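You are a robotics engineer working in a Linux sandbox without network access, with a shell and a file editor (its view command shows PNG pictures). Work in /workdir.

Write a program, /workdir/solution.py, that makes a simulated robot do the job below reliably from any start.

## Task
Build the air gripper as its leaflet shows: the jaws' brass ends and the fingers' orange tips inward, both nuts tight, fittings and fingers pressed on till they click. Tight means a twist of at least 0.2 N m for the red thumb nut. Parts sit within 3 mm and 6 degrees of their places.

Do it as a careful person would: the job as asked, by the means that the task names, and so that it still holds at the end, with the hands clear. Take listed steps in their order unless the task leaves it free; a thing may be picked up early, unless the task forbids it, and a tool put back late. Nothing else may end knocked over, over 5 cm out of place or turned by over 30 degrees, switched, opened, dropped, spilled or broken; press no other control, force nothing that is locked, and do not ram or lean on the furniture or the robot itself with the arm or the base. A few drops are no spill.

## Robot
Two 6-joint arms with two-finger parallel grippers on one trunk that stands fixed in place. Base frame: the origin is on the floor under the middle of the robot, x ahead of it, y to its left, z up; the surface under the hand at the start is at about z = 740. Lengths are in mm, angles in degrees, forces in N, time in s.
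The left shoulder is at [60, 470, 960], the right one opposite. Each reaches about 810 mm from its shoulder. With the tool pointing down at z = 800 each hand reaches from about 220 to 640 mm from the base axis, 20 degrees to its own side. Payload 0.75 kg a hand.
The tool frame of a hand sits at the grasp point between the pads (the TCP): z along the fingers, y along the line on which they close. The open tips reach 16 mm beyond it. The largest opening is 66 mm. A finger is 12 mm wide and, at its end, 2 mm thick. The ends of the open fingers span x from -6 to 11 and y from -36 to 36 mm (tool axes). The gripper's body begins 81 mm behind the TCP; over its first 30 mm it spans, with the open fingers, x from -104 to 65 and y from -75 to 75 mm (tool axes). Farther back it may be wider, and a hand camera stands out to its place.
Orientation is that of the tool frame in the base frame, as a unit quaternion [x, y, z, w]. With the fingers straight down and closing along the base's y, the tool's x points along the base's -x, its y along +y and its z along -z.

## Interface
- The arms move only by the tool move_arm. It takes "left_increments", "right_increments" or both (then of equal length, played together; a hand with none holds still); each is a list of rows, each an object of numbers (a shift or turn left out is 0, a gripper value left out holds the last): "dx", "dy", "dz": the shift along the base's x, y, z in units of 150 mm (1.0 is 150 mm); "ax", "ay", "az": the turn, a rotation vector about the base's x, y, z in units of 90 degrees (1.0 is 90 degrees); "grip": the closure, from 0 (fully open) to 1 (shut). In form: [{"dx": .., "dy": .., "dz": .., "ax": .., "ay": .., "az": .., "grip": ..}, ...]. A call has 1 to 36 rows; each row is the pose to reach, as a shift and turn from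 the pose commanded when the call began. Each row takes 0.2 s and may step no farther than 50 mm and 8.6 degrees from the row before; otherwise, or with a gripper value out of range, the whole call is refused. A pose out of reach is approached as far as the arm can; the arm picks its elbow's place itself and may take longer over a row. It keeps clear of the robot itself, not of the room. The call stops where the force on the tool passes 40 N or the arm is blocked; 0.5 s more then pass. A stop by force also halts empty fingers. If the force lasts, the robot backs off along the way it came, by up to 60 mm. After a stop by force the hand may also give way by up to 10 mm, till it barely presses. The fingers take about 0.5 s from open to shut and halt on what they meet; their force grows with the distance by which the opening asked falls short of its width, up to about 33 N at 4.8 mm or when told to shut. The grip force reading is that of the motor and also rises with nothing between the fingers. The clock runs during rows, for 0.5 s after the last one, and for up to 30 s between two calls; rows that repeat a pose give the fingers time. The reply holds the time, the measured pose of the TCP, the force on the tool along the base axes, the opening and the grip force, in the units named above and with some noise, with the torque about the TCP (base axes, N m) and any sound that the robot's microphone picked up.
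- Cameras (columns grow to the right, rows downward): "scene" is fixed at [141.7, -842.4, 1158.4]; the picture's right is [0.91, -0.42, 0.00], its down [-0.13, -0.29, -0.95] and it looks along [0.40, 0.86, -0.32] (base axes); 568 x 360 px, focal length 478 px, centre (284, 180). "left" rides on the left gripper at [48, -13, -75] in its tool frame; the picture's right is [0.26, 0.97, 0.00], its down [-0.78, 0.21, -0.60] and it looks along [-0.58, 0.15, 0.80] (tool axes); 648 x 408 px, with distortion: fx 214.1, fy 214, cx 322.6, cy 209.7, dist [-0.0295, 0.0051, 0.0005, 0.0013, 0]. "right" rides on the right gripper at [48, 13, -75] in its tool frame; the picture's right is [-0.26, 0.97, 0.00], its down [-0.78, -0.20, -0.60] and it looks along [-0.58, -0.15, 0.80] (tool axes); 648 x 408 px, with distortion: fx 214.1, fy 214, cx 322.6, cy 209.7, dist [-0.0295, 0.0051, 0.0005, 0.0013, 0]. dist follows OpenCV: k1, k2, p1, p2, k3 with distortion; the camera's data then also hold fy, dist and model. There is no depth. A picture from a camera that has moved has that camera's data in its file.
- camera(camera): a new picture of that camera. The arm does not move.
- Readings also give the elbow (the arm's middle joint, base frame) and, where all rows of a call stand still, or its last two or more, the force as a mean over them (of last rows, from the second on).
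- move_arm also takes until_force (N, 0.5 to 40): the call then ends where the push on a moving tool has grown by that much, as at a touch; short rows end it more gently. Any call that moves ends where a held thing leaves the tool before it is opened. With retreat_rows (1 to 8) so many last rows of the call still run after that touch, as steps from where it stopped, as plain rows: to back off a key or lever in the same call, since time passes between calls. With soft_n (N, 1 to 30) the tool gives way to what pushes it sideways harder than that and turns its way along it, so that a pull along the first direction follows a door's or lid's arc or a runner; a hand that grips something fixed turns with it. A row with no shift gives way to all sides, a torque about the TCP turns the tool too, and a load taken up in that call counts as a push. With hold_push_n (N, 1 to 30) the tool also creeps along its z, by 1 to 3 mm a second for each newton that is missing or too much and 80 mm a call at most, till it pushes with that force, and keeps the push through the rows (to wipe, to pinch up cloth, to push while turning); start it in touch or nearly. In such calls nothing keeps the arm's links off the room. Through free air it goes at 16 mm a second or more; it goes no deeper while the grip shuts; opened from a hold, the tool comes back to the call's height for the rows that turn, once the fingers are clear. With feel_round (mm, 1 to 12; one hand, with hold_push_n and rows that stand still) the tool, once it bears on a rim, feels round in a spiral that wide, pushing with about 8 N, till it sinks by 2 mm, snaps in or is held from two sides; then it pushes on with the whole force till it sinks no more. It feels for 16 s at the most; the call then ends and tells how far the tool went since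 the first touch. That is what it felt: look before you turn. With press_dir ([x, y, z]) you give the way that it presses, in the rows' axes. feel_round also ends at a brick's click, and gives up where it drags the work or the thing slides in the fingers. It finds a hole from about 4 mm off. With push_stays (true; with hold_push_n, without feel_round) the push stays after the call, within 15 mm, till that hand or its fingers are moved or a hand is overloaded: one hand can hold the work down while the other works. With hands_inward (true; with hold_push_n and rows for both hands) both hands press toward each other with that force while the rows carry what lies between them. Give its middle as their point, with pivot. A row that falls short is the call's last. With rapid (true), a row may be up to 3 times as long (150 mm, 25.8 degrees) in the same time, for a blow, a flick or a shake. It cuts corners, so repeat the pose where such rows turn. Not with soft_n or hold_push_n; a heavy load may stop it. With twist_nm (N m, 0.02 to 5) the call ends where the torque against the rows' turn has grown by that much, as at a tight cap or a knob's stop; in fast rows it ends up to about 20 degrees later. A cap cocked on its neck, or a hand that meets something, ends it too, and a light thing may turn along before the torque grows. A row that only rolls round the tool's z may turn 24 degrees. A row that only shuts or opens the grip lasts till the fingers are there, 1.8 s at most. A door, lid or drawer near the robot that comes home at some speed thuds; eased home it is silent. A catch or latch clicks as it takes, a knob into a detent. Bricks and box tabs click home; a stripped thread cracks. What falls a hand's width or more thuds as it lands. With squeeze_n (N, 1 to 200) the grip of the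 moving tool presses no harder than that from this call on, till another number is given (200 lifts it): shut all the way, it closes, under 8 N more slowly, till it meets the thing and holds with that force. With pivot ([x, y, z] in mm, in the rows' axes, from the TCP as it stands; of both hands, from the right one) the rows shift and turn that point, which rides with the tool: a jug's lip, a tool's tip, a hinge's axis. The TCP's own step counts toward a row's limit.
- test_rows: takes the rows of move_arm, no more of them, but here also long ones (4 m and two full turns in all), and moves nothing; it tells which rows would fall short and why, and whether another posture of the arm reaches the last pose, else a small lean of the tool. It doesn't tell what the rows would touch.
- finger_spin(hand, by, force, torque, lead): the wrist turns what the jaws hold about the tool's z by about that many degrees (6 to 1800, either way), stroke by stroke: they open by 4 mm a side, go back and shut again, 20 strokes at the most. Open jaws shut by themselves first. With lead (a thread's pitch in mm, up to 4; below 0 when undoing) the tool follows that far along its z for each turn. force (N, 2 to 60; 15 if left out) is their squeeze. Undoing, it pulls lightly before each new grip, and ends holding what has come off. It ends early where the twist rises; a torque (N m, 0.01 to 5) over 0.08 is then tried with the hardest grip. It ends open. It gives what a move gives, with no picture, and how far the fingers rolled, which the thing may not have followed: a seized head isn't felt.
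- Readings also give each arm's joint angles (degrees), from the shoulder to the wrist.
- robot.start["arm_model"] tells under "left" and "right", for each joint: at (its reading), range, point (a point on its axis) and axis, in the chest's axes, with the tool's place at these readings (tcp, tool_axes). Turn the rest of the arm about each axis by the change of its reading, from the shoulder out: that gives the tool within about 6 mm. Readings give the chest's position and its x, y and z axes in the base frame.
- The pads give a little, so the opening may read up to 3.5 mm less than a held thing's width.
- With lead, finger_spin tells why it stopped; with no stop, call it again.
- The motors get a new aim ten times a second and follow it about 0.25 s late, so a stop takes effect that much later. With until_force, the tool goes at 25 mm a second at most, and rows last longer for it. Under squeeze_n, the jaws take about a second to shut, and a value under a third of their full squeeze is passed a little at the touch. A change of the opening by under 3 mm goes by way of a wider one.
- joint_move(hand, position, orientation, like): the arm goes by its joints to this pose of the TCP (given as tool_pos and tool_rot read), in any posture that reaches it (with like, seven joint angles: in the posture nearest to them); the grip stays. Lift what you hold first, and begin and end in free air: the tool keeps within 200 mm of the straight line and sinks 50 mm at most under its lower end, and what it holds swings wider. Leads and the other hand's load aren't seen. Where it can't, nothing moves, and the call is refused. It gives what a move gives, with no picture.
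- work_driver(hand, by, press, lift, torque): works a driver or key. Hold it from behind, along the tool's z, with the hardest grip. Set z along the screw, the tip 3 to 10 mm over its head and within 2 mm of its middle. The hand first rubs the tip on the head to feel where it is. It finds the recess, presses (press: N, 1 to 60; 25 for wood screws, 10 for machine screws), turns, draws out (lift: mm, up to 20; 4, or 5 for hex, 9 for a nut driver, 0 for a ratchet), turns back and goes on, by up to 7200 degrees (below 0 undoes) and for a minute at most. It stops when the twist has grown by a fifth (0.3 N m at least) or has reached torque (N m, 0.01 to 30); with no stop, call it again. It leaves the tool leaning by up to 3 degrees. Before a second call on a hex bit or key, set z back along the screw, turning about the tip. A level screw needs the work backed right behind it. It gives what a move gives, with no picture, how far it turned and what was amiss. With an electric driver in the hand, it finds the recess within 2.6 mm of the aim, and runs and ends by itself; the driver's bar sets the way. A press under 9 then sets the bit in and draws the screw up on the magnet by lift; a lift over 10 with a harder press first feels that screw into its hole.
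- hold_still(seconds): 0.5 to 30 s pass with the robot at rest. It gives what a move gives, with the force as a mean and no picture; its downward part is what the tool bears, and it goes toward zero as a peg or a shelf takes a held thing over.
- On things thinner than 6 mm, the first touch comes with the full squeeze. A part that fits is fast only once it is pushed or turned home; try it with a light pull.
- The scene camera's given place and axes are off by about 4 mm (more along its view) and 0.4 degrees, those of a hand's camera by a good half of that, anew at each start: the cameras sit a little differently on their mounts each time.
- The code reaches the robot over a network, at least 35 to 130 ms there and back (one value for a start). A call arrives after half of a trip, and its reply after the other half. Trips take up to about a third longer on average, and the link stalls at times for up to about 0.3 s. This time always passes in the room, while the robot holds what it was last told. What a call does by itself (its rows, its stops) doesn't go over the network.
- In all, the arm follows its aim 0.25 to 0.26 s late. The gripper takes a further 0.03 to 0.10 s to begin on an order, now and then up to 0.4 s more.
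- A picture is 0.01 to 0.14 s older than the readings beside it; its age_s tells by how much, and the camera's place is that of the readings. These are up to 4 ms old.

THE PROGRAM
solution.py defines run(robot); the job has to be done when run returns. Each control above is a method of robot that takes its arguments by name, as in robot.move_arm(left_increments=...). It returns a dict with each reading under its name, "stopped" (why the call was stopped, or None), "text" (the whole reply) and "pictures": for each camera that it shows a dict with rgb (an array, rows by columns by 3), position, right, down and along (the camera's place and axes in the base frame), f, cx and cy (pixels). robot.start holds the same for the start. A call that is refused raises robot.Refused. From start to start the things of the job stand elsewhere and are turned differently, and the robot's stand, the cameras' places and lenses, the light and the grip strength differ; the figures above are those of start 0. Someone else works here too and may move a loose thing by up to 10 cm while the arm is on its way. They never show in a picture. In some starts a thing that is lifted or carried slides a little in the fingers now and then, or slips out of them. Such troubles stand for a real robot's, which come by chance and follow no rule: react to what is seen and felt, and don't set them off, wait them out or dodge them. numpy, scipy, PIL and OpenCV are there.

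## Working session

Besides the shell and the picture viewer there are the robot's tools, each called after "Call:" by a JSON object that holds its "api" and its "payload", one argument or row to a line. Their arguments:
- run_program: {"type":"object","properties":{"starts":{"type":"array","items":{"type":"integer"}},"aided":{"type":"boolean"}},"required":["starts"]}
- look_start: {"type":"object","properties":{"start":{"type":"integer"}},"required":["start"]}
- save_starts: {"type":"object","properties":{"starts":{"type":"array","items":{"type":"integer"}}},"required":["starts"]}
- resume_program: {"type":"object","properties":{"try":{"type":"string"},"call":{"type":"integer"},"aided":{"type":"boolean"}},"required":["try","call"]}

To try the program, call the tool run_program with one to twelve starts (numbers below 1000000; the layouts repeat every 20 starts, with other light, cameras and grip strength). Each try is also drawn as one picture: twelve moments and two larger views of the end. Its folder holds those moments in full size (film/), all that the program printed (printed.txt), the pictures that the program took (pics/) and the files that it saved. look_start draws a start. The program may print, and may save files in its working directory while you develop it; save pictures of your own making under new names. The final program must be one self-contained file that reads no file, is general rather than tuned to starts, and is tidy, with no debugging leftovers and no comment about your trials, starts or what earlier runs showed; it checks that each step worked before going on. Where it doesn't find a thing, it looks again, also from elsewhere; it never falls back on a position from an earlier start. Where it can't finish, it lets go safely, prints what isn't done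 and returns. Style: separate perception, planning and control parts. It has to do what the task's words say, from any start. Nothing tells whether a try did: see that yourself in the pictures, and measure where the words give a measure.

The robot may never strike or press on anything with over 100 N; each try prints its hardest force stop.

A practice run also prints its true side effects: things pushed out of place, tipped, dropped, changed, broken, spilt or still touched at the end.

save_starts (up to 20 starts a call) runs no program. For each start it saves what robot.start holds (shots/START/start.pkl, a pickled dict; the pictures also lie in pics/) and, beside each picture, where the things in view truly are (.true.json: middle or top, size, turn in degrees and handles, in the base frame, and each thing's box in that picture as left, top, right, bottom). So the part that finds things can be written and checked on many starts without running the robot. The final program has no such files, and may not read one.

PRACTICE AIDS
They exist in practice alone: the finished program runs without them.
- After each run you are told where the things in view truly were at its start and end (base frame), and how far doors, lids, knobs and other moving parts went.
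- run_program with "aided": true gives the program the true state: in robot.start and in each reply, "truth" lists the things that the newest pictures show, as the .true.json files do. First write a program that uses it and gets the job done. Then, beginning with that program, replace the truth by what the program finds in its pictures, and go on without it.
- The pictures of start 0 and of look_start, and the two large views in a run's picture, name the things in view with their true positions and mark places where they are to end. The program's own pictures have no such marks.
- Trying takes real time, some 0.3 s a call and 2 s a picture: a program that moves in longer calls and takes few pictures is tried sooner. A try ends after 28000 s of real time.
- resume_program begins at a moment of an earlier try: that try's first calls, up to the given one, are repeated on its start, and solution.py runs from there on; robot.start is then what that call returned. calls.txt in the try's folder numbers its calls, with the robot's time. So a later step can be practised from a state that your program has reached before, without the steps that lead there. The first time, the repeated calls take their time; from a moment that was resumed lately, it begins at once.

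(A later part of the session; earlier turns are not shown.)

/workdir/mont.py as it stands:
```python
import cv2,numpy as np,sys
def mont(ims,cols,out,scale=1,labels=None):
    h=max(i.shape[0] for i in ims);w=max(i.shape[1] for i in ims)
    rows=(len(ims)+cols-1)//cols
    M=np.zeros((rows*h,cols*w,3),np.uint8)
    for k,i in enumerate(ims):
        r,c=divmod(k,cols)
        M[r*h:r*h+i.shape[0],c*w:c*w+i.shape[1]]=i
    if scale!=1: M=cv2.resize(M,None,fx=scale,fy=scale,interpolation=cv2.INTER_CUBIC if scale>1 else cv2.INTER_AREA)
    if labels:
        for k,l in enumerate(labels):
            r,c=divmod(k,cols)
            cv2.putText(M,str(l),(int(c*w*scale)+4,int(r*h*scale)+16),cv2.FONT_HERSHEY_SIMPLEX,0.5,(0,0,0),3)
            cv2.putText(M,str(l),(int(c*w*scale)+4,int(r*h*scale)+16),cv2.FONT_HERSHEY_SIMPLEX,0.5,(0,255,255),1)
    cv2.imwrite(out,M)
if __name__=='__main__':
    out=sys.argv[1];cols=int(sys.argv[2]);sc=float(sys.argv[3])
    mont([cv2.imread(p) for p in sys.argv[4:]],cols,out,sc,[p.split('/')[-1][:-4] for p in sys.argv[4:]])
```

```bash
cd /workdir && cat src/d_vision.py src/e_search.py dev.py ex_base.py dims1.py
```

```text
# ======================================================================================
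# Perception: pictures and fitting
# ======================================================================================

MAT_COLOUR = np.array([100.0, 130.0, 105.0])
SIDE_OFFSET = 1.7


def soft(value, threshold, width):
    """A soft step from 0 to 1 where the value passes the threshold."""
    return np.clip(0.5 + (value - threshold) / (2 * width), 0, 1)


def sample(image, pixels, interpolation=cv2.INTER_LINEAR):
    flat = np.ascontiguousarray(pixels, np.float32).reshape(-1, pixels.shape[-2], 2)
    values = cv2.remap(image, flat, None, interpolation, borderMode=cv2.BORDER_REPLICATE)
    return values.reshape(pixels.shape[:-1] + image.shape[2:])


class Picture:
    """A picture with its lens, its colours balanced on the green mat and sorted into stuffs."""

    def __init__(self, shot):
        self.focal = np.array([shot["f"], shot.get("fy", shot["f"])], float)
        self.centre = np.array([shot["cx"], shot["cy"]], float) - 0.5
        self.distortion = np.array(shot.get("dist", np.zeros(5)), float)
        axes = Rotation.from_matrix(np.c_[shot["right"], shot["down"], shot["along"]]).as_matrix()
        self.told_pose = pose(shot["position"], axes)
        self.rgb = self.balanced(np.asarray(shot["rgb"], np.float32))
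        self.size = np.array(self.rgb.shape[1::-1])
        self.free = np.ones(self.rgb.shape[:2], np.uint8)
        self.stuffs = self.sorted_colours()
        self.slopes = {}

    @staticmethod
    def balanced(rgb):
        logs = np.log(cv2.blur(rgb, (5, 5))[::3, ::3].reshape(-1, 3) + 4)
        colour = np.c_[logs[:, 0] - logs[:, 1], logs[:, 2] - logs[:, 1]]
        green = (colour.sum(1) < -0.24) & (np.abs(colour[:, 0] - colour[:, 1]) < 0.55) & (logs[:, 1] > 3.9)
        if green.sum() < 100:
            return rgb
        green &= np.abs(colour - np.median(colour[green], 0)).max(1) < 0.1
        return rgb * (MAT_COLOUR / (np.exp(np.median(logs[green], 0)) - 4)).astype(np.float32)

    def sorted_colours(self):
        logs = np.log(cv2.GaussianBlur(self.rgb, (0, 0), 0.6) + 6)
        redness, warmth = logs[..., 0] - logs[..., 1], logs[..., 0] - logs[..., 2]
        light = logs.mean(2) - np.log(MAT_COLOUR + 6).mean()
        plain = soft(-np.abs(warmth), -0.5, 0.15) * soft(-redness, -0.35, 0.1)
        maps = {
            "any": np.ones_like(light),
            "mat": plain * soft(-redness, 0.13, 0.05),
            "grey": plain * soft(redness, -0.13, 0.05) * soft(light, -0.75, 0.2),
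            "black": plain * soft(-light, 0.3, 0.2) * np.maximum(soft(redness, -0.17, 0.05), soft(-light, 0.9, 0.2)),
            "steel": plain,
            "bright": plain * soft(redness, -0.15, 0.06) * soft(light, -0.45, 0.25),
            "blue": soft(-warmth, 0.5, 0.15),
            "red": soft(redness, 0.6, 0.15) * soft(redness - 0.62 * warmth, 0.0, 0.1),
            "orange": soft(warmth, 0.8, 0.2) * soft(redness, 0.42, 0.08) * soft(0.62 * warmth - redness, 0.0, 0.1),
            "gold": soft(warmth, 0.65, 0.2) * soft(-redness, -0.5, 0.08),
            "dim": soft(-light, 0.1, 0.4),
        }
        return np.stack([maps[name] for name in STUFFS]).astype(np.float32)

    def stuff(self, name):
        return self.stuffs[STUFFS.index(name)] * self.free

    def project(self, points):
        """Pixels of points in the camera's frame."""
        flat = points[..., :2] / np.maximum(points[..., 2:], 1.0)
        k1, k2, p1, p2, _ = self.distortion
        x, y = flat[..., 0], flat[..., 1]
        r2 = np.minimum(x * x + y * y, 5.0)
        grow = 1 + k1 * r2 + k2 * r2 * r2
        bent = np.stack([x * grow + 2 * p1 * x * y + p2 * (r2 + 2 * x * x),
                         y * grow + p1 * (r2 + 2 * y * y) + 2 * p2 * x * y], -1)
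        return bent * self.focal + self.centre

    def pixel_slopes(self, points):
        """How the pixels move with the points, (n, 2, 3)."""
        base = self.project(points)
        return np.stack([(self.project(points + 0.01 * axis) - base) / 0.01 for axis in np.eye(3)], -1)

    def rays(self, pixels):
        lens = np.array([[self.focal[0], 0, self.centre[0]], [0, self.focal[1], self.centre[1]], [0, 0, 1]])
        flat = cv2.undistortPoints(np.asarray(pixels, float).reshape(-1, 1, 2), lens, self.distortion)[:, 0]
        return np.c_[flat, np.ones(len(flat))]

    def on_level(self, camera, pixels, z):
        """Where the rays of the pixels meet the level z."""
        rays = self.rays(pixels) @ camera[:3, :3].T
        return camera[:3, 3] + rays * ((z - camera[2, 3]) / np.minimum(rays[:, 2], -1e-3))[:, None]

    def cover(self, hulls, margin):
        """Marks the convex hulls of point sets in the camera's frame as not to be looked at."""
        for points in hulls:
            hull = cv2.convexHull(np.round(self.project(points)).astype(np.int32))
            cv2.fillConvexPoly(self.free, hull, 0)
            cv2.polylines(self.free, [hull], True, 0, 2 * margin)

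    def is_free(self, pixels):
        inside = ((pixels > 3) & (pixels < self.size - 4)).all(-1)
        spots = np.clip(np.round(pixels).astype(int), 0, self.size - 1)
        return inside & (self.free[spots[..., 1], spots[..., 0]] > 0)

    def likeness(self, stuffs, pixels):
        """How well the pixels (m, n, 2) look like the n stuffs; a negative stuff means any other."""
        spots = np.clip(np.round(pixels).astype(int), 0, self.size - 1)
        value = self.stuffs[np.abs(stuffs), spots[..., 1], spots[..., 0]]
        telling = ~np.isin(-stuffs, (STUFFS.index("steel"), STUFFS.index("dim")))
        return np.where(stuffs >= 0, 0.1 + 0.9 * value, 1 - 0.7 * value * telling)

    def sides_agree(self, edges, pixels, offset):
        return (self.likeness(edges.inner, pixels - offset * edges.normal)
                * self.likeness(edges.outer, pixels + offset * edges.normal))

    def edge_strength(self, edges, pixels, blur):
        """Coarse evidence, from 0 to 1, for the edges at the pixels (m, n, 2)."""
        if blur not in self.slopes:
            smooth = cv2.GaussianBlur(self.rgb, (0, 0), blur)
            scale = blur / (smooth.mean(2, keepdims=True) + 30)
            dy, dx = (np.gradient(smooth, axis=axis) * scale for axis in (0, 1))
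            self.slopes[blur] = np.dstack([(dx * dx).sum(2), 2 * (dx * dy).sum(2), (dy * dy).sum(2)])
        nx, ny = edges.normal[..., 0], edges.normal[..., 1]
        slope = np.sqrt((sample(self.slopes[blur], pixels) * np.stack([nx * nx, nx * ny, ny * ny], -1)).sum(-1).clip(0))
        return slope / (slope + 0.12) * self.sides_agree(edges, pixels, SIDE_OFFSET + 0.4 * blur)

    def edge_peaks(self, edges, reach):
        """Offsets along each edge's normal, within reach, at which there is an edge, and their scores."""
        steps = np.arange(-reach - 1.5, reach + 1.51, 0.5)
        lines = edges.pixel + steps[:, None, None] * edges.normal
        along = edges.normal[:, ::-1] * (1, -1)
        profile = sum(sample(self.rgb, lines + shift * along, cv2.INTER_CUBIC) for shift in (-0.8, 0, 0.8)) / 3
        slope = np.linalg.norm(ndimage.gaussian_filter1d(profile, 1.1, axis=0, order=1), axis=-1) * 2
        before, here, after = slope[1:-3], slope[2:-2], slope[3:-1]
        peak = (here > before) & (here >= after)
        offsets = steps[2:-2, None] + np.where(peak, 0.25 * (before - after) / np.minimum(before + after - 2 * here, -1e-6), 0)
        contrast = here / (profile[2:-2].mean(-1) + 30)
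        scores = contrast ** 2 / (contrast ** 2 + 0.07 ** 2) * (0.6 + 0.4 * contrast / (contrast + 0.3))
        return offsets, scores * peak * self.sides_agree(edges, lines[2:-2], SIDE_OFFSET) * self.is_free(lines[2:-2])


class Edges:
    """The edge samples of a shape that a picture should show, for a pose of the shape in the camera's frame."""

    def __init__(self, picture, shape, seen_at, screens=(), most=700):
        eye = inverse(seen_at)[:3, 3]
        index, inward, inner, outer = shape.facing(eye)
        table = shape.table[index]
        points = apply(seen_at, table[:, :3])
        keep = picture.is_free(picture.project(points)) & (points[:, 2] > 20)
        for other, other_at in screens:
            back = inverse(other_at)
            keep[keep] = ~other.hides(apply(back, points[keep]), back[:3, 3])
        keep = np.flatnonzero(keep)
        stride = len(keep) // most + 1
        keep = keep[::stride]
        self.local, self.inner, self.outer = table[keep, :3], inner[keep], outer[keep]
        points = points[keep]
        slopes = picture.pixel_slopes(points) @ seen_at[:3, :3]
        along = np.einsum("nij,nj->ni", slopes, table[keep, 3:6])
        normal = unit(along[:, ::-1] * (1, -1))
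        into = (np.einsum("nij,nj->ni", slopes, inward[keep]) * normal).sum(1)
        self.normal = normal * np.where(into > 0, -1, 1)[:, None]
        self.pixel = picture.project(points)
        self.weight = np.minimum(np.linalg.norm(along, axis=1) * table[keep, 6] * stride / 3, 1)

    def __len__(self):
        return len(self.local)


class Estimate:
    """A pose with the covariance of the step that would nudge it onto the truth."""

    def __init__(self, frame, spread, shape=None):
        self.pose = frame
        self.covariance = np.diag(np.square(spread)) if np.ndim(spread) == 1 else np.array(spread)
        self.shape = shape
        self.support = 0.0
        self.evidence = 0.0

    def spread(self):
        return np.sqrt(np.diag(self.covariance))


def best_of(picture, shape, seen_at, candidates, screens=(), blur=1.2):
    """Scores of poses (m, 4, 4) in the camera's frame that are all near enough to seen_at to show the same edges."""
    edges = Edges(picture, shape, seen_at, screens, most=260)
    if len(edges) < 6:
        return np.zeros(len(candidates))
    points = edges.local @ candidates[:, :3, :3].transpose(0, 2, 1) + candidates[:, None, :3, 3]
    pixels = picture.project(points)
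    strength = np.where(picture.is_free(pixels), picture.edge_strength(edges, pixels, blur), 0.12)
    return strength @ edges.weight / (edges.weight.sum() + 2)


def fit(picture, camera, things, screens=(), reaches=(5, 3, 2, 1.5), noise=0.8, start=None):
    """Refines the camera and the things together on the picture's edges.

    The given estimates are the priors, start may give other poses to begin from, and screens are
    (shape, pose) that hide edges. Returns new estimates, the camera's first; a thing's support is
    the share of its edges that was found.
    """
    priors = [camera, *things]
    poses = list(start or [prior.pose for prior in priors])
    size = 6 * len(priors)
    information = np.zeros((size, size))
    for k, prior in enumerate(priors):
        information[6 * k:6 * k + 6, 6 * k:6 * k + 6] = np.linalg.inv(prior.covariance + 1e-8 * np.eye(6))
    system, found = information, {}
    for reach in reaches:
        view = inverse(poses[0])
        blockers = [(shape, view @ place) for shape, place in screens]
        blockers += [(thing.shape, view @ place) for thing, place in zip(things, poses[1:])]
        seen = {}
        for k, thing in enumerate(things, 1):
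            own = len(screens) + k - 1
            edges = Edges(picture, thing.shape, view @ poses[k], blockers[:own] + blockers[own + 1:])
            if len(edges):
                seen[k] = (edges, *picture.edge_peaks(edges, reach))
        for width in (0.7 * reach, 0.5 * reach, 0.4 * reach, 0.4 * reach):
            system = information.copy()
            pull = information @ np.concatenate([gap(prior.pose, now) for prior, now in zip(priors, poses)])
            view = inverse(poses[0])
            for k, (edges, offsets, scores) in seen.items():
                points = apply(poses[k], edges.local)
                misses = offsets - ((picture.project(apply(view, points)) - edges.pixel) * edges.normal).sum(1)
                merits = scores * np.exp(-0.5 * (misses / width) ** 2)
                chosen = merits.argmax(0), np.arange(len(edges))
                miss, weight = misses[chosen], merits[chosen] * edges.weight
                slope = np.einsum("ni,nij->nj", edges.normal, picture.pixel_slopes(apply(view, points))) @ view[:3, :3]
                rows = np.zeros((len(edges), size))
                for block, sign in ((0, -1), (k, 1)):
                    lever = np.radians(np.cross(points - poses[block][:3, 3], slope))
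                    rows[:, 6 * block:6 * block + 6] = sign * np.c_[slope, lever]
                system += (rows.T * weight) @ rows / noise ** 2
                pull += rows.T @ (weight * miss) / noise ** 2
                found[k] = (weight.sum(), edges.weight.sum())
            step = np.linalg.solve(system, pull)
            poses = [nudged(now, step[6 * k:6 * k + 6]) for k, now in enumerate(poses)]
    covariance = np.linalg.inv(system)
    results = []
    for k, prior in enumerate(priors):
        result = Estimate(poses[k], covariance[6 * k:6 * k + 6, 6 * k:6 * k + 6], prior.shape)
        result.evidence, expected = found.get(k, (0.0, 0.0))
        result.support = result.evidence / (expected + 1)
        results.append(result)
    return results


def search(picture, camera, shape, place, radius, yaws=(0,), screens=(), pixels_apart=1.6, pull=0.1):
    """The best pose of a shape among level shifts of the given one, within radius, and turns about the vertical."""
    view = inverse(camera)
    step = pixels_apart * max(apply(view, place[:3, 3])[2], 50) / picture.focal[0]
    line = np.arange(-np.floor(radius / step), radius / step + 1e-6) * step
    shifts = np.array([(x, y, 0) for x in line for y in line if x * x + y * y <= radius ** 2 + 1e-6])
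    blockers = [(other, view @ at) for other, at in screens]
    best = (-np.inf, place)
    for yaw in yaws:
        turned = nudged(place, np.array([0, 0, 0, 0, 0, yaw]))
        places = np.repeat(turned[None], len(shifts), 0)
        places[:, :3, 3] += shifts
        scores = best_of(picture, shape, view @ turned, view @ places, blockers, 0.75 * pixels_apart)
        scores = scores * (1 - pull * (shifts ** 2).sum(1) / radius ** 2)
        if scores.max() > best[0]:
            best = (scores.max(), places[scores.argmax()])
    return best
import pickle,glob,sys,os,json,time
import numpy as np,cv2
from mont import mont
np.set_printoptions(precision=2,suppress=True,linewidth=170)
def load_src(names=None):
    for f in sorted(glob.glob('/workdir/src/*.py')):
        if names is None or os.path.basename(f)[0] in names:
            exec(compile(open(f).read(),f,'exec'),globals())
load_src(os.environ.get('SRC'))
def draw(pic,items,scale=2,box=None,img=None,masked=True):
    """items: (shape, pose in camera frame)"""
    im=np.clip(255*(np.clip(pic.rgb,0,None)/255.)**0.8,0,255).astype(np.uint8)[:,:,::-1].copy()
    if masked: im[pic.free==0]=(im[pic.free==0]*0.7+np.array([40,0,0])).astype(np.uint8)
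    E=[Edges(pic,s,T,[o for j,o in enumerate(items) if j!=i],most=3000) for i,(s,T) in enumerate(items)]
    if box is None: box=(0,0,*pic.size)
    if isinstance(box,(int,float)):
        P=np.concatenate([e.pixel for e in E]+[np.zeros((0,2))]); c=(P.min(0)+P.max(0))/2 if len(P) else pic.size/2
        c=np.clip(c,box,pic.size-box).astype(int); box=(c[0]-box,c[1]-box,c[0]+box,c[1]+box)
    x0,y0,x1,y1=[int(b) for b in box]
    im=cv2.resize(im[y0:y1,x0:x1],None,fx=scale,fy=scale,interpolation=cv2.INTER_CUBIC)
    for e in E:
        if not len(e): continue
        off,sc=pic.edge_peaks(e,1.5); m=(sc*np.exp(-.5*(off/.6)**2)).max(0)
        for p,q in zip(e.pixel,m):
            cv2.circle(im,(int((p[0]-x0+.5)*scale*16-8),int((p[1]-y0+.5)*scale*16-8)),14,(0,255,0) if q>.3 else (255,0,255),-1,cv2.LINE_AA,4)
    return im
def fit_dims(build,dims,views,free,iters=4,reach=3,verbose=True,sig=3.0):
    """views: list of (pic, pose of the shape in cam frame, prior spread6); fits dims + per view poses"""
    dims=dict(dims);Ts=[v[1] for v in views];n=len(free);d0=np.array([dims[k] for k in free])
    for it in range(iters):
        rc=max(1.5,reach*(0.75**it));S=build(dims);S.facing(np.array([0,0,500.]))
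        D=[]
        for k in free:
            for e in (1e-3,-1e-3):
                S2=build({**dims,k:dims[k]+e});t=np.array(S2.rows)
                if t.shape==S.table.shape: break
            D.append((t[:,:3]-S.table[:,:3])/e if t.shape==S.table.shape else 0*S.table[:,:3])
        D=np.array(D);key={}
        for i,p in enumerate(S.table[:,:3]): key[tuple(p)]=i
        N=n+6*len(views);H=np.zeros((N,N));g=np.zeros(N);H[:n,:n]=np.eye(n)/sig**2;g[:n]=(d0-np.array([dims[k] for k in free]))/sig**2;sup=[]
        for j,(pic,T0,sp) in enumerate(views):
            T=Ts[j];e=Edges(pic,S,T,most=3000);sl=slice(n+6*j,n+6*j+6)
            H[sl,sl]+=np.diag(1/np.square(sp));g[sl]+=gap(T0,T)/np.square(sp)
            if not len(e): sup.append(0);continue
            idx=[key[tuple(p)] for p in e.local]
            off,sc=pic.edge_peaks(e,rc);m=sc*np.exp(-.5*(off/(.5*rc))**2);ch=m.argmax(0),np.arange(len(e));r=off[ch];w=m[ch]*e.weight
            P=apply(T,e.local);s=np.einsum('ni,nij->nj',e.normal,pic.pixel_slopes(P))
            J=np.zeros((len(e),N));J[:,:n]=np.einsum('knj,nj->nk',D[:,idx],s@T[:3,:3]);J[:,sl]=np.c_[s,np.radians(np.cross(P-T[:3,3],s))]
            H+=(J.T*w)@J/.6**2;g+=J.T@(w*r)/.6**2;sup.append(w.sum()/e.weight.sum())
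        x=np.linalg.solve(H,g)
        for i,k in enumerate(free): dims[k]+=x[i]
        Ts=[nudged(T,x[n+6*j:n+6*j+6]) for j,T in enumerate(Ts)]
    sd=np.sqrt(np.diag(np.linalg.inv(H)))[:n]
    if verbose: print({k:f'{dims[k]:.2f}±{s:.2f}' for k,s in zip(free,sd)},np.round(sup,2))
    return dims,Ts
import numpy as np, pickle, time
from scipy.spatial.transform import Rotation as Rot

def pose(r,h):
    return np.array(r[h+'_tool_pos'],float), Rot.from_quat(r[h+'_tool_rot'])
DOWN=Rot.from_quat([0,1,0,0])
def ori(yaw,lean=0,leandir=None):
    if leandir is None: leandir=yaw
    a=np.radians(leandir)
    return Rot.from_rotvec(np.array([np.sin(a),-np.cos(a),0])*lean,degrees=True)*Rot.from_euler('z',yaw,degrees=True)*DOWN
class A:
    def __init__(s,robot):
        s.robot=robot; s.r=robot.start; s.log=[]; s.quiet=False
    def rel(s,h,d,rv=(0,0,0),grip=None,step=40,hold=0,**kw):
        d=np.array(d,float);rv=np.array(rv,float)
        n=max(1,int(np.ceil(max(np.linalg.norm(d)/step,np.linalg.norm(rv)/8.0))))
        rows=[]
        for i in list(range(1,n+1))+[n]*hold:
            f=i/n
            row=dict(dx=d[0]*f/150,dy=d[1]*f/150,dz=d[2]*f/150,ax=rv[0]*f/90,ay=rv[1]*f/90,az=rv[2]*f/90)
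            if grip is not None: row['grip']=grip
            rows.append(row)
        t=time.time()
        r=s.robot.move_arm(**{h+'_increments':rows},**kw)
        s.r=r; s.log.append(('move',h,d,rv,r))
        if not s.quiet: print('move',h,d.round(1),rv.round(1),'->',r[h+'_tool_pos'],(pose(r,h)[1]*DOWN.inv()).as_rotvec(degrees=True).round(2),r[h+'_ft_force'],r['stopped'],round(time.time()-t,2))
        return r
    def goto(s,h,p,R,**kw):
        p0,R0=pose(s.r,h)
        return s.rel(h,np.array(p)-p0,(R*R0.inv()).as_rotvec(degrees=True),**kw)
    def cam(s,c,tag=''):
        r=s.robot.camera(camera=c); s.log.append(('cam',c,tag,r['pictures'][c],s.r)); return r
    def save(s): pickle.dump(s.log,open('log.pkl','wb'))
from dev import *
MOUNT={'right':pose((47.7,12.8,-74.4),Rotation.from_matrix([[-.2548,-.7757,-.5774],[.967,-.2043,-.1523],[0,-.5972,.8021]]).as_matrix())}
MOUNT['left']=np.diag([1,-1,1,1.])@MOUNT['right']@np.diag([-1,1,1,1.])
def calib(pic,h,w):
    S=finger_outline(w);g=np.arange(-8,8.1,1);M=MOUNT[h]
    cand=np.array([inverse(nudged(M,np.r_[M[:3,:3]@[a,b,c],0,0,0])) for a in g for b in g for c in np.arange(-9,9.1,1.5)])
    sc=best_of(pic,S,inverse(M),cand,blur=1.5)
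    cam,f=fit(pic,Estimate(M,[2.5,2.5,2.5,.25,.25,.25]),[Estimate(np.eye(4),[1e-3]*6,S)],start=[inverse(cand[sc.argmax()]),np.eye(4)],noise=.5)
    return cam.pose,f.support
def prep(c,mount):
    pic=Picture(c[3]);w=c[4][c[1]+'_grip_width'];V=inverse(mount)
    pic.cover([apply(V,p) for hull in (FINGER_BLADE,FINGER_KNUCKLE) for p in both_fingers(hull,w)],2)
    pic.tool=pic.told_pose@inverse(MOUNT[c[1]]);pic.cam=pic.tool@mount;pic.mount=mount;pic.read=c[4];pic.hand=c[1]
    return pic
def load3():
    L=pickle.load(open('runs/003_start0/log.pkl','rb'));C=[l for l in L if l[0]=='cam']
    m={'right':calib(Picture(C[9][3]),'right',66)[0],'left':calib(Picture(C[25][3]),'left',66)[0]}
    return [prep(c,m[c[1]]) for c in C]
def body(d):
    S=Shape();R=rectangle
    S.prism(R(-d['bx'],d['bx'],-d['by'],d['by']),0,d['bz'],'steel','bright')
    S.prism(R(-d['mx'],d['mx'],-d['my'],d['my']),d['m0'],d['mz'],'black')
    S.prism(R(-d['fx'],-d['mx'],-d['fy'],d['fy']),d['f0'],d['fz'],'black')
    S.prism(circle(25),d['bz'],d['m0'],'steel',edges=())
    for s in (1,-1):
        S.prism(R(-d['ex'],d['ex'],*sorted((s*d['my'],s*d['ey']))),d['e0'],d['ez'],'black')
        S.mark(circle(d['pr'],-d['px'],s*d['py']),d['fz'],'bright','black')
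        S.mark(circle(d['sr'],0,s*d['sy']),d['ez'],'bright','black')
        S.prism(circle(d['tr'],0,s*d['ty']),d['mz'],d['t1'],'steel',edges=('side',))
        S.solid(at_height(circle(d['tr'],0,s*d['ty']),d['t1']),at_height(circle(d['tr2'],0,s*d['ty']),d['tz']),'steel','bright',edges=('upper',))
    S.mark(circle(d['br']),d['mz'],'bright','black')
    return S
if __name__=='__main__':
    P=load3()
    d=dict(bx=60,by=85,bz=10,mx=23,my=66,m0=16,mz=58,fx=58,fy=45,f0=16,fz=43,ex=13,ey=95,e0=24,ez=46,pr=7,px=43,py=25,sr=7,sy=82,tr=4.5,ty=54,t1=88,tr2=3.3,tz=91,br=15)
    B=upright(526.5,-119.8,740,-0.2);V,E=pickle.load(open('ba0.pkl','rb'))
    views=[]
    for v,e in zip(V,E): views.append((P[v],inverse(nudged(P[v].told_pose,e))@B,np.array([5,5,5,3,3,3.])))
    free=[k for k in d if k not in('ty','t1')]
    d,Ts=fit_dims(body,d,views,free,iters=8,reach=8)
    pickle.dump((d,Ts),open('dims_body.pkl','wb'))
    mont([draw(v[0],[(body(d),T)],1.7,(120,0,500,290)) for v,T in zip(views[1:7],Ts[1:7])],3,'v/a.png')
```

View /workdir/start0/pics/000_scene.png

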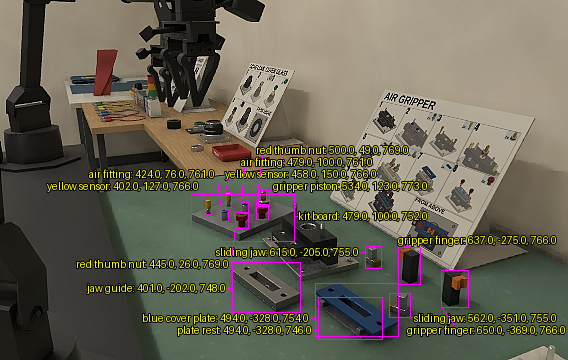

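```bash
cd /workdir && cat solution.py | tail -30; cat kin1.py chk1.py bodies.py mont.py; ls runs/004_start1 runs/004_start1/pics; python3 -c "
import pickle
s=pickle.load(open('shots/0/start.pkl','rb'))
print(s.keys()); print(s['arm_model']); print(s['text'][:1500])
"; cat shots/0/pics/*scene*.true.json | head -c 3000
```

```text
        return r
    def goto(s,h,p,R,**kw):
        p0,R0=pose(s.r,h)
        return s.rel(h,np.array(p)-p0,(R*R0.inv()).as_rotvec(degrees=True),**kw)
    def cam(s,c,tag=''):
        r=s.robot.camera(camera=c); s.log.append(('cam',c,tag,r['pictures'][c],s.r)); return r
    def save(s): pickle.dump(s.log,open('log.pkl','wb'))
def run(robot):
    a=A(robot); a.quiet=True
    t0=time.time()
    def view(h,p,yaw,lean=0,ld=None,tag='',**kw):
        r=a.goto(h,p,ori(yaw,lean,ld),hold=1,**kw); a.cam(h,tag)
        if r['stopped']: print(p,r['stopped'])
    view('left',[400,110,940],0,tag='kit')
    view('left',[430,90,860],-30,tag='kit')
    view('left',[330,330,830],0,tag='fing')
    for g in (.3,.6,.8): 
        a.rel('left',[0,0,0],grip=g,hold=1); a.cam('left','fing')
    a.goto('left',[250,330,1000],DOWN,grip=0)
    a.goto('right',[330,-200,1020],DOWN)
    view('right',[420,-130,940],0,tag='body')
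    view('right',[480,-120,880],0,5,tag='body')
    view('right',[400,-300,940],0,tag='loose')
    view('right',[560,-300,940],0,tag='loose')
    view('right',[600,-260,880],20,10,tag='loose')
    a.goto('right',[400,-200,940],DOWN)
    view('right',[290,-100,860],0,tag='fing')
    for g in (.3,.6,.8): 
        a.rel('right',[0,0,0],grip=g,hold=1); a.cam('right','fing')
    a.save(); print(time.time()-t0)
from dims1 import *
from scipy.optimize import least_squares
st=pickle.load(open('shots/0/start.pkl','rb'))
def fk(m,q):
    T=np.eye(4);axes=[];pts=[]
    for i in (0,1,3,4,5,6):
        a=unit(m['axis'][i]);p=np.array(m['point'][i])+[0,0,960]
        axes.append(T[:3,:3]@a);pts.append(apply(T,p))
        R=turn(a*(q[i]-m['at'][i]));T=T@pose(p-R@p,R)
    T=T@pose(np.array(m['tcp'])+[0,0,960],Rotation.from_matrix(np.array(m['tool_axes']).T).as_matrix())
    J=np.array([np.r_[np.radians(np.cross(a,T[:3,3]-p)),a] for a,p in zip(axes,pts)]).T
    return T,J,pts
P=load3();cams=pickle.load(open('cams3.pkl','rb'))
for h,idx in (('right',[i for i in range(23) if i not in(20,21)]),('left',[25,27,28,29,30,32])):
    m=st['arm_model'][h];A=[];b=[]
    for i in idx:
        pic=P[i];T,J,pts=fk(m,pic.read[h+'_joint angles']);e=gap(cams[i]@inverse(pic.mount),pic.tool)
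        if i%4==0: print(i,'model-read',gap(T,pic.tool),pic.read[h+'_joint angles'],round(np.linalg.norm(pts[4]-pts[1]),1))
        A.append(np.c_[J,np.eye(6)[:,:3]]);b.append(e)
    A=np.array(A);b=np.array(b);w=np.array([1,1,1,3,3,3])
    AA=np.r_[(A*w[:,None]).reshape(-1,9),np.diag([.3]*6+[.3]*3)];bb=np.r_[(b*w).ravel(),np.zeros(9)]
    x=np.linalg.lstsq(AA,bb,rcond=None)[0];print(h,x)
    for i,a,e in zip(idx,A,b): print(i,e-a@x,'dq',np.linalg.solve(a[:,:6],e-a[:,6:]@x[6:]))
from dims1 import *
P=load3();cams=pickle.load(open('cams3.pkl','rb'))
d=dict(bx=59.7,by=84.7,bz=8,mx=23.85,my=65.85,m0=20,mz=56,fx=55.7,fy=43.85,f0=20,fz=40,ex=10.85,ey=91.8,e0=20,ez=44,pr=5.85,px=43,py=25,sr=5.85,sy=82,tr=3.9,ty=54,t1=84,tr2=3,tz=86,br=14.9)
R=rectangle
def guide(d):
    S=Shape().prism(R(-d['x'],d['x'],-66,66),0,d['z'],'steel','grey')
    S.mark(R(-d['px'],d['px'],-d['py'],d['py']),d['z'],'steel','grey')
    for s in (1,-1): S.mark(circle(d['r'],0,s*d['hy']),d['z'],'dim','grey')
    return S
def cover(d):
    S=Shape().prism(R(-d['x'],d['x'],-66,66),0,d['z'],'blue')
    S.mark(R(-d['px'],d['px'],-d['py'],d['py']),d['z'],'any','blue')
    for s in (1,-1): S.mark(circle(d['r'],0,s*d['hy']),d['z'],'any','blue')
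    return S
def board(d):
    return Shape().prism(R(-d['x'],d['x'],-80,80),0,d['z'],'steel','grey')
dg=dict(x=23.9,z=15.8,px=8.66,py=34.6,r=4.8,hy=54);dc=dict(x=23.9,z=4.8,px=7.7,py=32.1,r=4.85,hy=54);db=dict(x=90,z=16)
WG,WC,WB,W=upright(401,-202,740,12),upright(494,-328,752,9),upright(479,100,740,23),upright(526.5,-119.8,740,-.2)
scene=[(body(d),W),(guide(dg),WG),(cover(dc),WC),(board(db),WB)]
err=np.array([-1,5,-.5,1.1,-1,1.4])
for i in [0,1,2,3,4,5,6,7,8,33,50,70]:
    pic=P[i];c0=nudged(pic.tool,err)@pic.mount
    r=fit(pic,Estimate(c0,[5,5,5,2,2,2]),[Estimate(W,[.01]*6,scene[0][0])],reaches=(8,5,3,2,1.5))
    r2=fit(pic,Estimate(c0,[5,5,5,2,2,2]),[Estimate(w,[.3,.3,.01,.01,.01,.3] if k else [.01]*6,s) for k,(s,w) in enumerate(scene)],reaches=(8,5,3,2,1.5))
    print(i,gap(r[0].pose@inverse(pic.mount),pic.tool),gap(r2[0].pose@inverse(pic.mount),pic.tool),np.array([x.support for x in r2[1:]]),pic.read['right_joint angles'])
from dims1 import *
out=[];res={}
for s in range(20):
    d=pickle.load(open(f'shots/{s}/start.pkl','rb'));pic=Picture(d['pictures']['scene']);t=time.time()
    sc,W=search(pic,pic.told_pose,BODY,upright(520,-110,740),90,yaws=range(-24,25,6),pixels_apart=2)
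    r=fit(pic,Estimate(pic.told_pose,[.01]*6),[Estimate(W,[10,10,5,.01,.01,5],BODY)])[1];W=r.pose;res[s]=W
    f=lambda p,y:np.hypot(*(apply(W,p)[:2]-[60,y])).round()
    print(s,W[:3,3].round(),round(yaw_of(W),1),round(sc,2),round(r.support,2),'R:',[int(f(p,-470)) for p in [*PORTS,*SENSOR_HOLES,(0,0,0),(0,-54,0),(0,54,0)]],'L:',[int(f(p,470)) for p in [*PORTS,*SENSOR_HOLES,(0,0,0),(0,54,0)]],round(time.time()-t,1))
    out.append(draw(pic,[(BODY,inverse(pic.told_pose)@W)],1.6,60))
mont(out,10,'v/a.png');pickle.dump(res,open('bodies.pkl','wb'))
import cv2,numpy as np,sys
def mont(ims,cols,out,scale=1,labels=None):
    h=max(i.shape[0] for i in ims);w=max(i.shape[1] for i in ims)
    rows=(len(ims)+cols-1)//cols
    M=np.zeros((rows*h,cols*w,3),np.uint8)
    for k,i in enumerate(ims):
        r,c=divmod(k,cols)
        M[r*h:r*h+i.shape[0],c*w:c*w+i.shape[1]]=i
    if scale!=1: M=cv2.resize(M,None,fx=scale,fy=scale,interpolation=cv2.INTER_CUBIC if scale>1 else cv2.INTER_AREA)
    if labels:
        for k,l in enumerate(labels):
            r,c=divmod(k,cols)
            cv2.putText(M,str(l),(int(c*w*scale)+4,int(r*h*scale)+16),cv2.FONT_HERSHEY_SIMPLEX,0.5,(0,0,0),3)
            cv2.putText(M,str(l),(int(c*w*scale)+4,int(r*h*scale)+16),cv2.FONT_HERSHEY_SIMPLEX,0.5,(0,255,255),1)
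    cv2.imwrite(out,M)
if __name__=='__main__':
    out=sys.argv[1];cols=int(sys.argv[2]);sc=float(sys.argv[3])
    mont([cv2.imread(p) for p in sys.argv[4:]],cols,out,sc,[p.split('/')[-1][:-4] for p in sys.argv[4:]])
runs/004_start1:
calls.txt
film
film.png
log.pkl
pics
printed.txt
solution.py

runs/004_start1/pics:
000_left.json
000_left.png
000_right.json
000_right.png
000_scene.json
000_scene.png
002_left.json
002_left.png
004_left.json
004_left.png
007_left.json
007_left.png
009_left.json
009_left.png
011_left.json
011_left.png
013_left.json
013_left.png
018_right.json
018_right.png
020_right.json
020_right.png
023_right.json
023_right.png
025_right.json
025_right.png
027_right.json
027_right.png
031_right.json
031_right.png
033_right.json
033_right.png
035_right.json
035_right.png
037_right.json
037_right.png
dict_keys(['stopped', 'text', 'time', 'left_tool_pos', 'left_tool_rot', 'left_ft_force', 'left_torque', 'left_grip_width', 'left_grasp_force', 'left_joint angles', 'left_elbow', 'right_tool_pos', 'right_tool_rot', 'right_ft_force', 'right_torque', 'right_grip_width', 'right_grasp_force', 'right_joint angles', 'right_elbow', 'chest position', 'chest axes', 'pictures', 'arm_model'])
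{'left': {'at': [52.26, 18.04, 0.0, 73.26, 0.11, 89.78, 52.05], 'range': [[-175.0, 175.0], [-104.0, 70.0], [0.0, 0.0], [2.0, 178.0], [-175.0, 175.0], [-105.0, 126.0], [-175.0, 175.0]], 'point': [[60.0, 470.0, -48.0], [60.0, 470.0, 0.0], [60.0, 470.0, 0.0], [151.5, 351.8, 266.8], [273.9, 193.7, 262.3], [335.1, 114.6, 260.0], [333.7, 116.0, 155.3]], 'axis': [[0.0, 0.0, -1.0], [0.7908, 0.6121, 0.0], [0.0, 0.0, 0.0], [0.7908, 0.6121, 0.0], [-0.6119, 0.7906, 0.0226], [0.7908, 0.6121, -0.0018], [0.013, -0.0137, 0.9998]], 'slides': [False, False, False, False, False, False, False], 'tcp': [332.6, 117.3, 60.3], 'tool_axes': [[-0.9999, 0.0028, 0.0122], [0.0029, 0.9999, 0.0137], [-0.0122, 0.0137, -0.9998]]}, 'right': {'at': [50.49, 8.49, 0.0, 78.11, 0.0, 94.35, 50.22], 'range': [[-175.0, 175.0], [-104.0, 70.0], [0.0, 0.0], [2.0, 178.0], [-175.0, 175.0], [-105.0, 126.0], [-175.0, 175.0]], 'point': [[60.0, -470.0, -48.1], [60.0, -470.0, 0.0], [60.0, -470.0, 0.0], [125.6, -390.4, 287.9], [252.7, -236.4, 299.8], [316.2, -159.3, 305.7], [315.1, -160.7, 201.0]], 'axis': [[0.0, 0.0, 1.0], [-0.7715, 0.6362, 0.0], [0.0, 0.0, 0.0], [-0.7715, 0.6362, 0.0], [0.6351, 0.7702, 0.0594], [-0.7715, 0.6362, 0.0], [-0.0104, -0.0127, -0.9999]], 'slides': [False, False, False, False, False, False, False], 'tcp': [314.2, -161.9, 106.0], 'tool_axes': [[-0.9999, -0.0039, 0.0097], [-0.004, 0.9999, -0.0126], [-0.0096, -0.0127, -0.9999]]}}
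time: 0.0
left_tool_pos: [332.5, 117.4, 1020.5]
left_tool_rot: [0.002, 1.0, 0.007, -0.006]
left_ft_force: [0.2, 0.6, 0.6]
left_torque: [-0.03, 0.04, -0.01]
left_grip_width: 65.9
left_grasp_force: 0.1
left_joint angles: [52.3, 18.0, 0.0, 73.3, 0.1, 89.8, 52.0]
left_elbow: [151.0, 349.2, 1225.9]
right_tool_pos: [314.1, -162.0, 1066.0]
right_tool_rot: [-0.002, 1.0, -0.006, -0.005]
right_ft_force: [-0.9, 0.3, -0.5]
right_torque: [0.02, 0.03, 0.01]
right_grip_width: 66.0
right_grasp_force: 0.0
right_joint angles: [50.5, 8.5, 0.0, 78.1, 0.0, 94.3, 50.2]
right_elbow: [128.1, -388.9, 1251.0]
chest position: [-0.0, 0.1, 960.1]
chest axes: [[1.0, 0.0, 0.0], [0.0, 1.0, 0.0], [0.0, 0.0, 1.0]]
{"time_s": 0.0, "things": [{"name": "gripper piston", "centre": [534.0, 123.0, 773.0], "size": [26.0, 26.0, 35.0], "yaw": 113.0, "tilt": 0, "foot_top_z": [756.0, 791.0], "box": [258, 190, 269, 206]}, {"name": "jaw guide", "centre": [401.0, -202.0, 748.0], "size": [132.0, 48.0, 16.0], "yaw": -78.0, "tilt": 0, "foot_top_z": [740.0, 756.0], "box": [232, 262, 300, 312]}, {"name": "blue cover plate", "centre": [494.0, -328.0, 754.0], "size": [132.0, 48.0, 5.0], "yaw": -81.0, "tilt": 0, "foot_top_z": [752.0, 757.0], "box": [315, 283, 398, 336]}, {"name": "sliding jaw", "centre": [615.0, -205.0, 755.0], "size": [26.0, 16.0, 31.0], "yaw": 96.0, "tilt": 0, "foot_top_z": [740.0, 771.0], "box": [365, 246, 381, 268]}, {"name": "yellow sensor", "centre": [402.0, 127.0, 766.0], "size": [13.0, 13.0, 44.0], "yaw": 113.0, "tilt": 0, "foot_top_z": [744.0, 788.0], "box": [205, 199, 211, 214]}, {"name": "sliding jaw", "centre": [562.0, -351.0, 755.0], "size": [26.0, 16.0, 31.0], "yaw": -63.0, "tilt": 0, "foot_top_z": [740.0, 771.0], "box": [389, 293, 410, 317]}, {"name": "yellow sensor", "centre": [458.0, 150.0, 766.0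], "size": [13.0, 13.0, 44.0], "yaw": 113.0, "tilt": 0, "foot_top_z": [744.0, 788.0], "box": [225, 192, 231, 207]}, {"name": "gripper finger", "centre": [637.0, -275.0, 766.0], "size": [30.0, 19.0, 52.0], "yaw": -85.0, "tilt": 0, "foot_top_z": [740.0, 792.0], "box": [398, 247, 420, 284]}, {"name": "air fitting", "centre": [424.0, 76.0, 761.0], "size": [14.0, 14.0, 32.0], "yaw": 113.0, "tilt": 0, "foot_top_z": [745.0, 777.0], "box": [221, 209, 228, 221]}, {"name": "red thumb nut", "centre": [445.0, 26.0, 769.0], "size": [26.0, 26.0, 27.0], "yaw": 113.0, "tilt": 0, "foot_top_z": [756.0, 783.0], "box": [235, 212, 248, 228]}, {"name": "gripper finger", "centre": [650.0, -369.0, 766.0], "size": [30.0, 19.0, 52.0], "yaw": 85.0, "tilt": 0, "foot_top_z": [740.0, 792.0], "box": [441, 270, 468, 307]}, {"name": "air fitting", "centre": [479.0, 100.0, 761.0], "size": [14.0, 14.0, 32.0], "yaw": 113.0, "tilt": 0, "foot_top_z": [745.0, 777.0], "box": [241, 202, 248, 213]}, {"name": "red thumb nut", "centre": [500.0, 49.0, 769.0], "size": [26.0, 26.0, 27.0], "yaw": 113.0, "tilt": 0, "foot_top_z": [756.0, 783.0], "box": [256, 204, 268, 219]}, {"name": "kit board", "centre": [479.0, 100.0, 752.0], "size": [160.0, 180.0, 24.0], "yaw": -67.0, "tilt": 0, "foot_top_z": [740.0, 764.0], "box": [191, 194, 294, 241]}, {"name": "plate rest", "centre": [494.0, -328.0, 746.0], "size": [100.0, 60.0, 12.0], "yaw": -81.0, "tilt": 0, "foot_top_z": [740.0, 752.0], "box": [318, 297, 382, 339]}]}
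```

```bash
cd /workdir && python3 mont.py v/a.png 2 1.2 runs/004_start3/pics/002_left.png runs/004_start3/pics/004_left.png runs/004_start3/pics/018_right.png runs/004_start3/pics/020_right.png runs/004_start3/pics/023_right.png runs/004_start3/pics/025_right.png; cat runs/004_start3/calls.txt | head -8; ls runs/003_start0/pics | wc -l
```

```text
1 1.6 s move_arm
2 1.7 s camera
3 3.3 s move_arm
4 3.4 s camera
5 5.5 s move_arm
6 5.6 s camera
7 6.8 s move_arm
8 6.9 s camera
152
```

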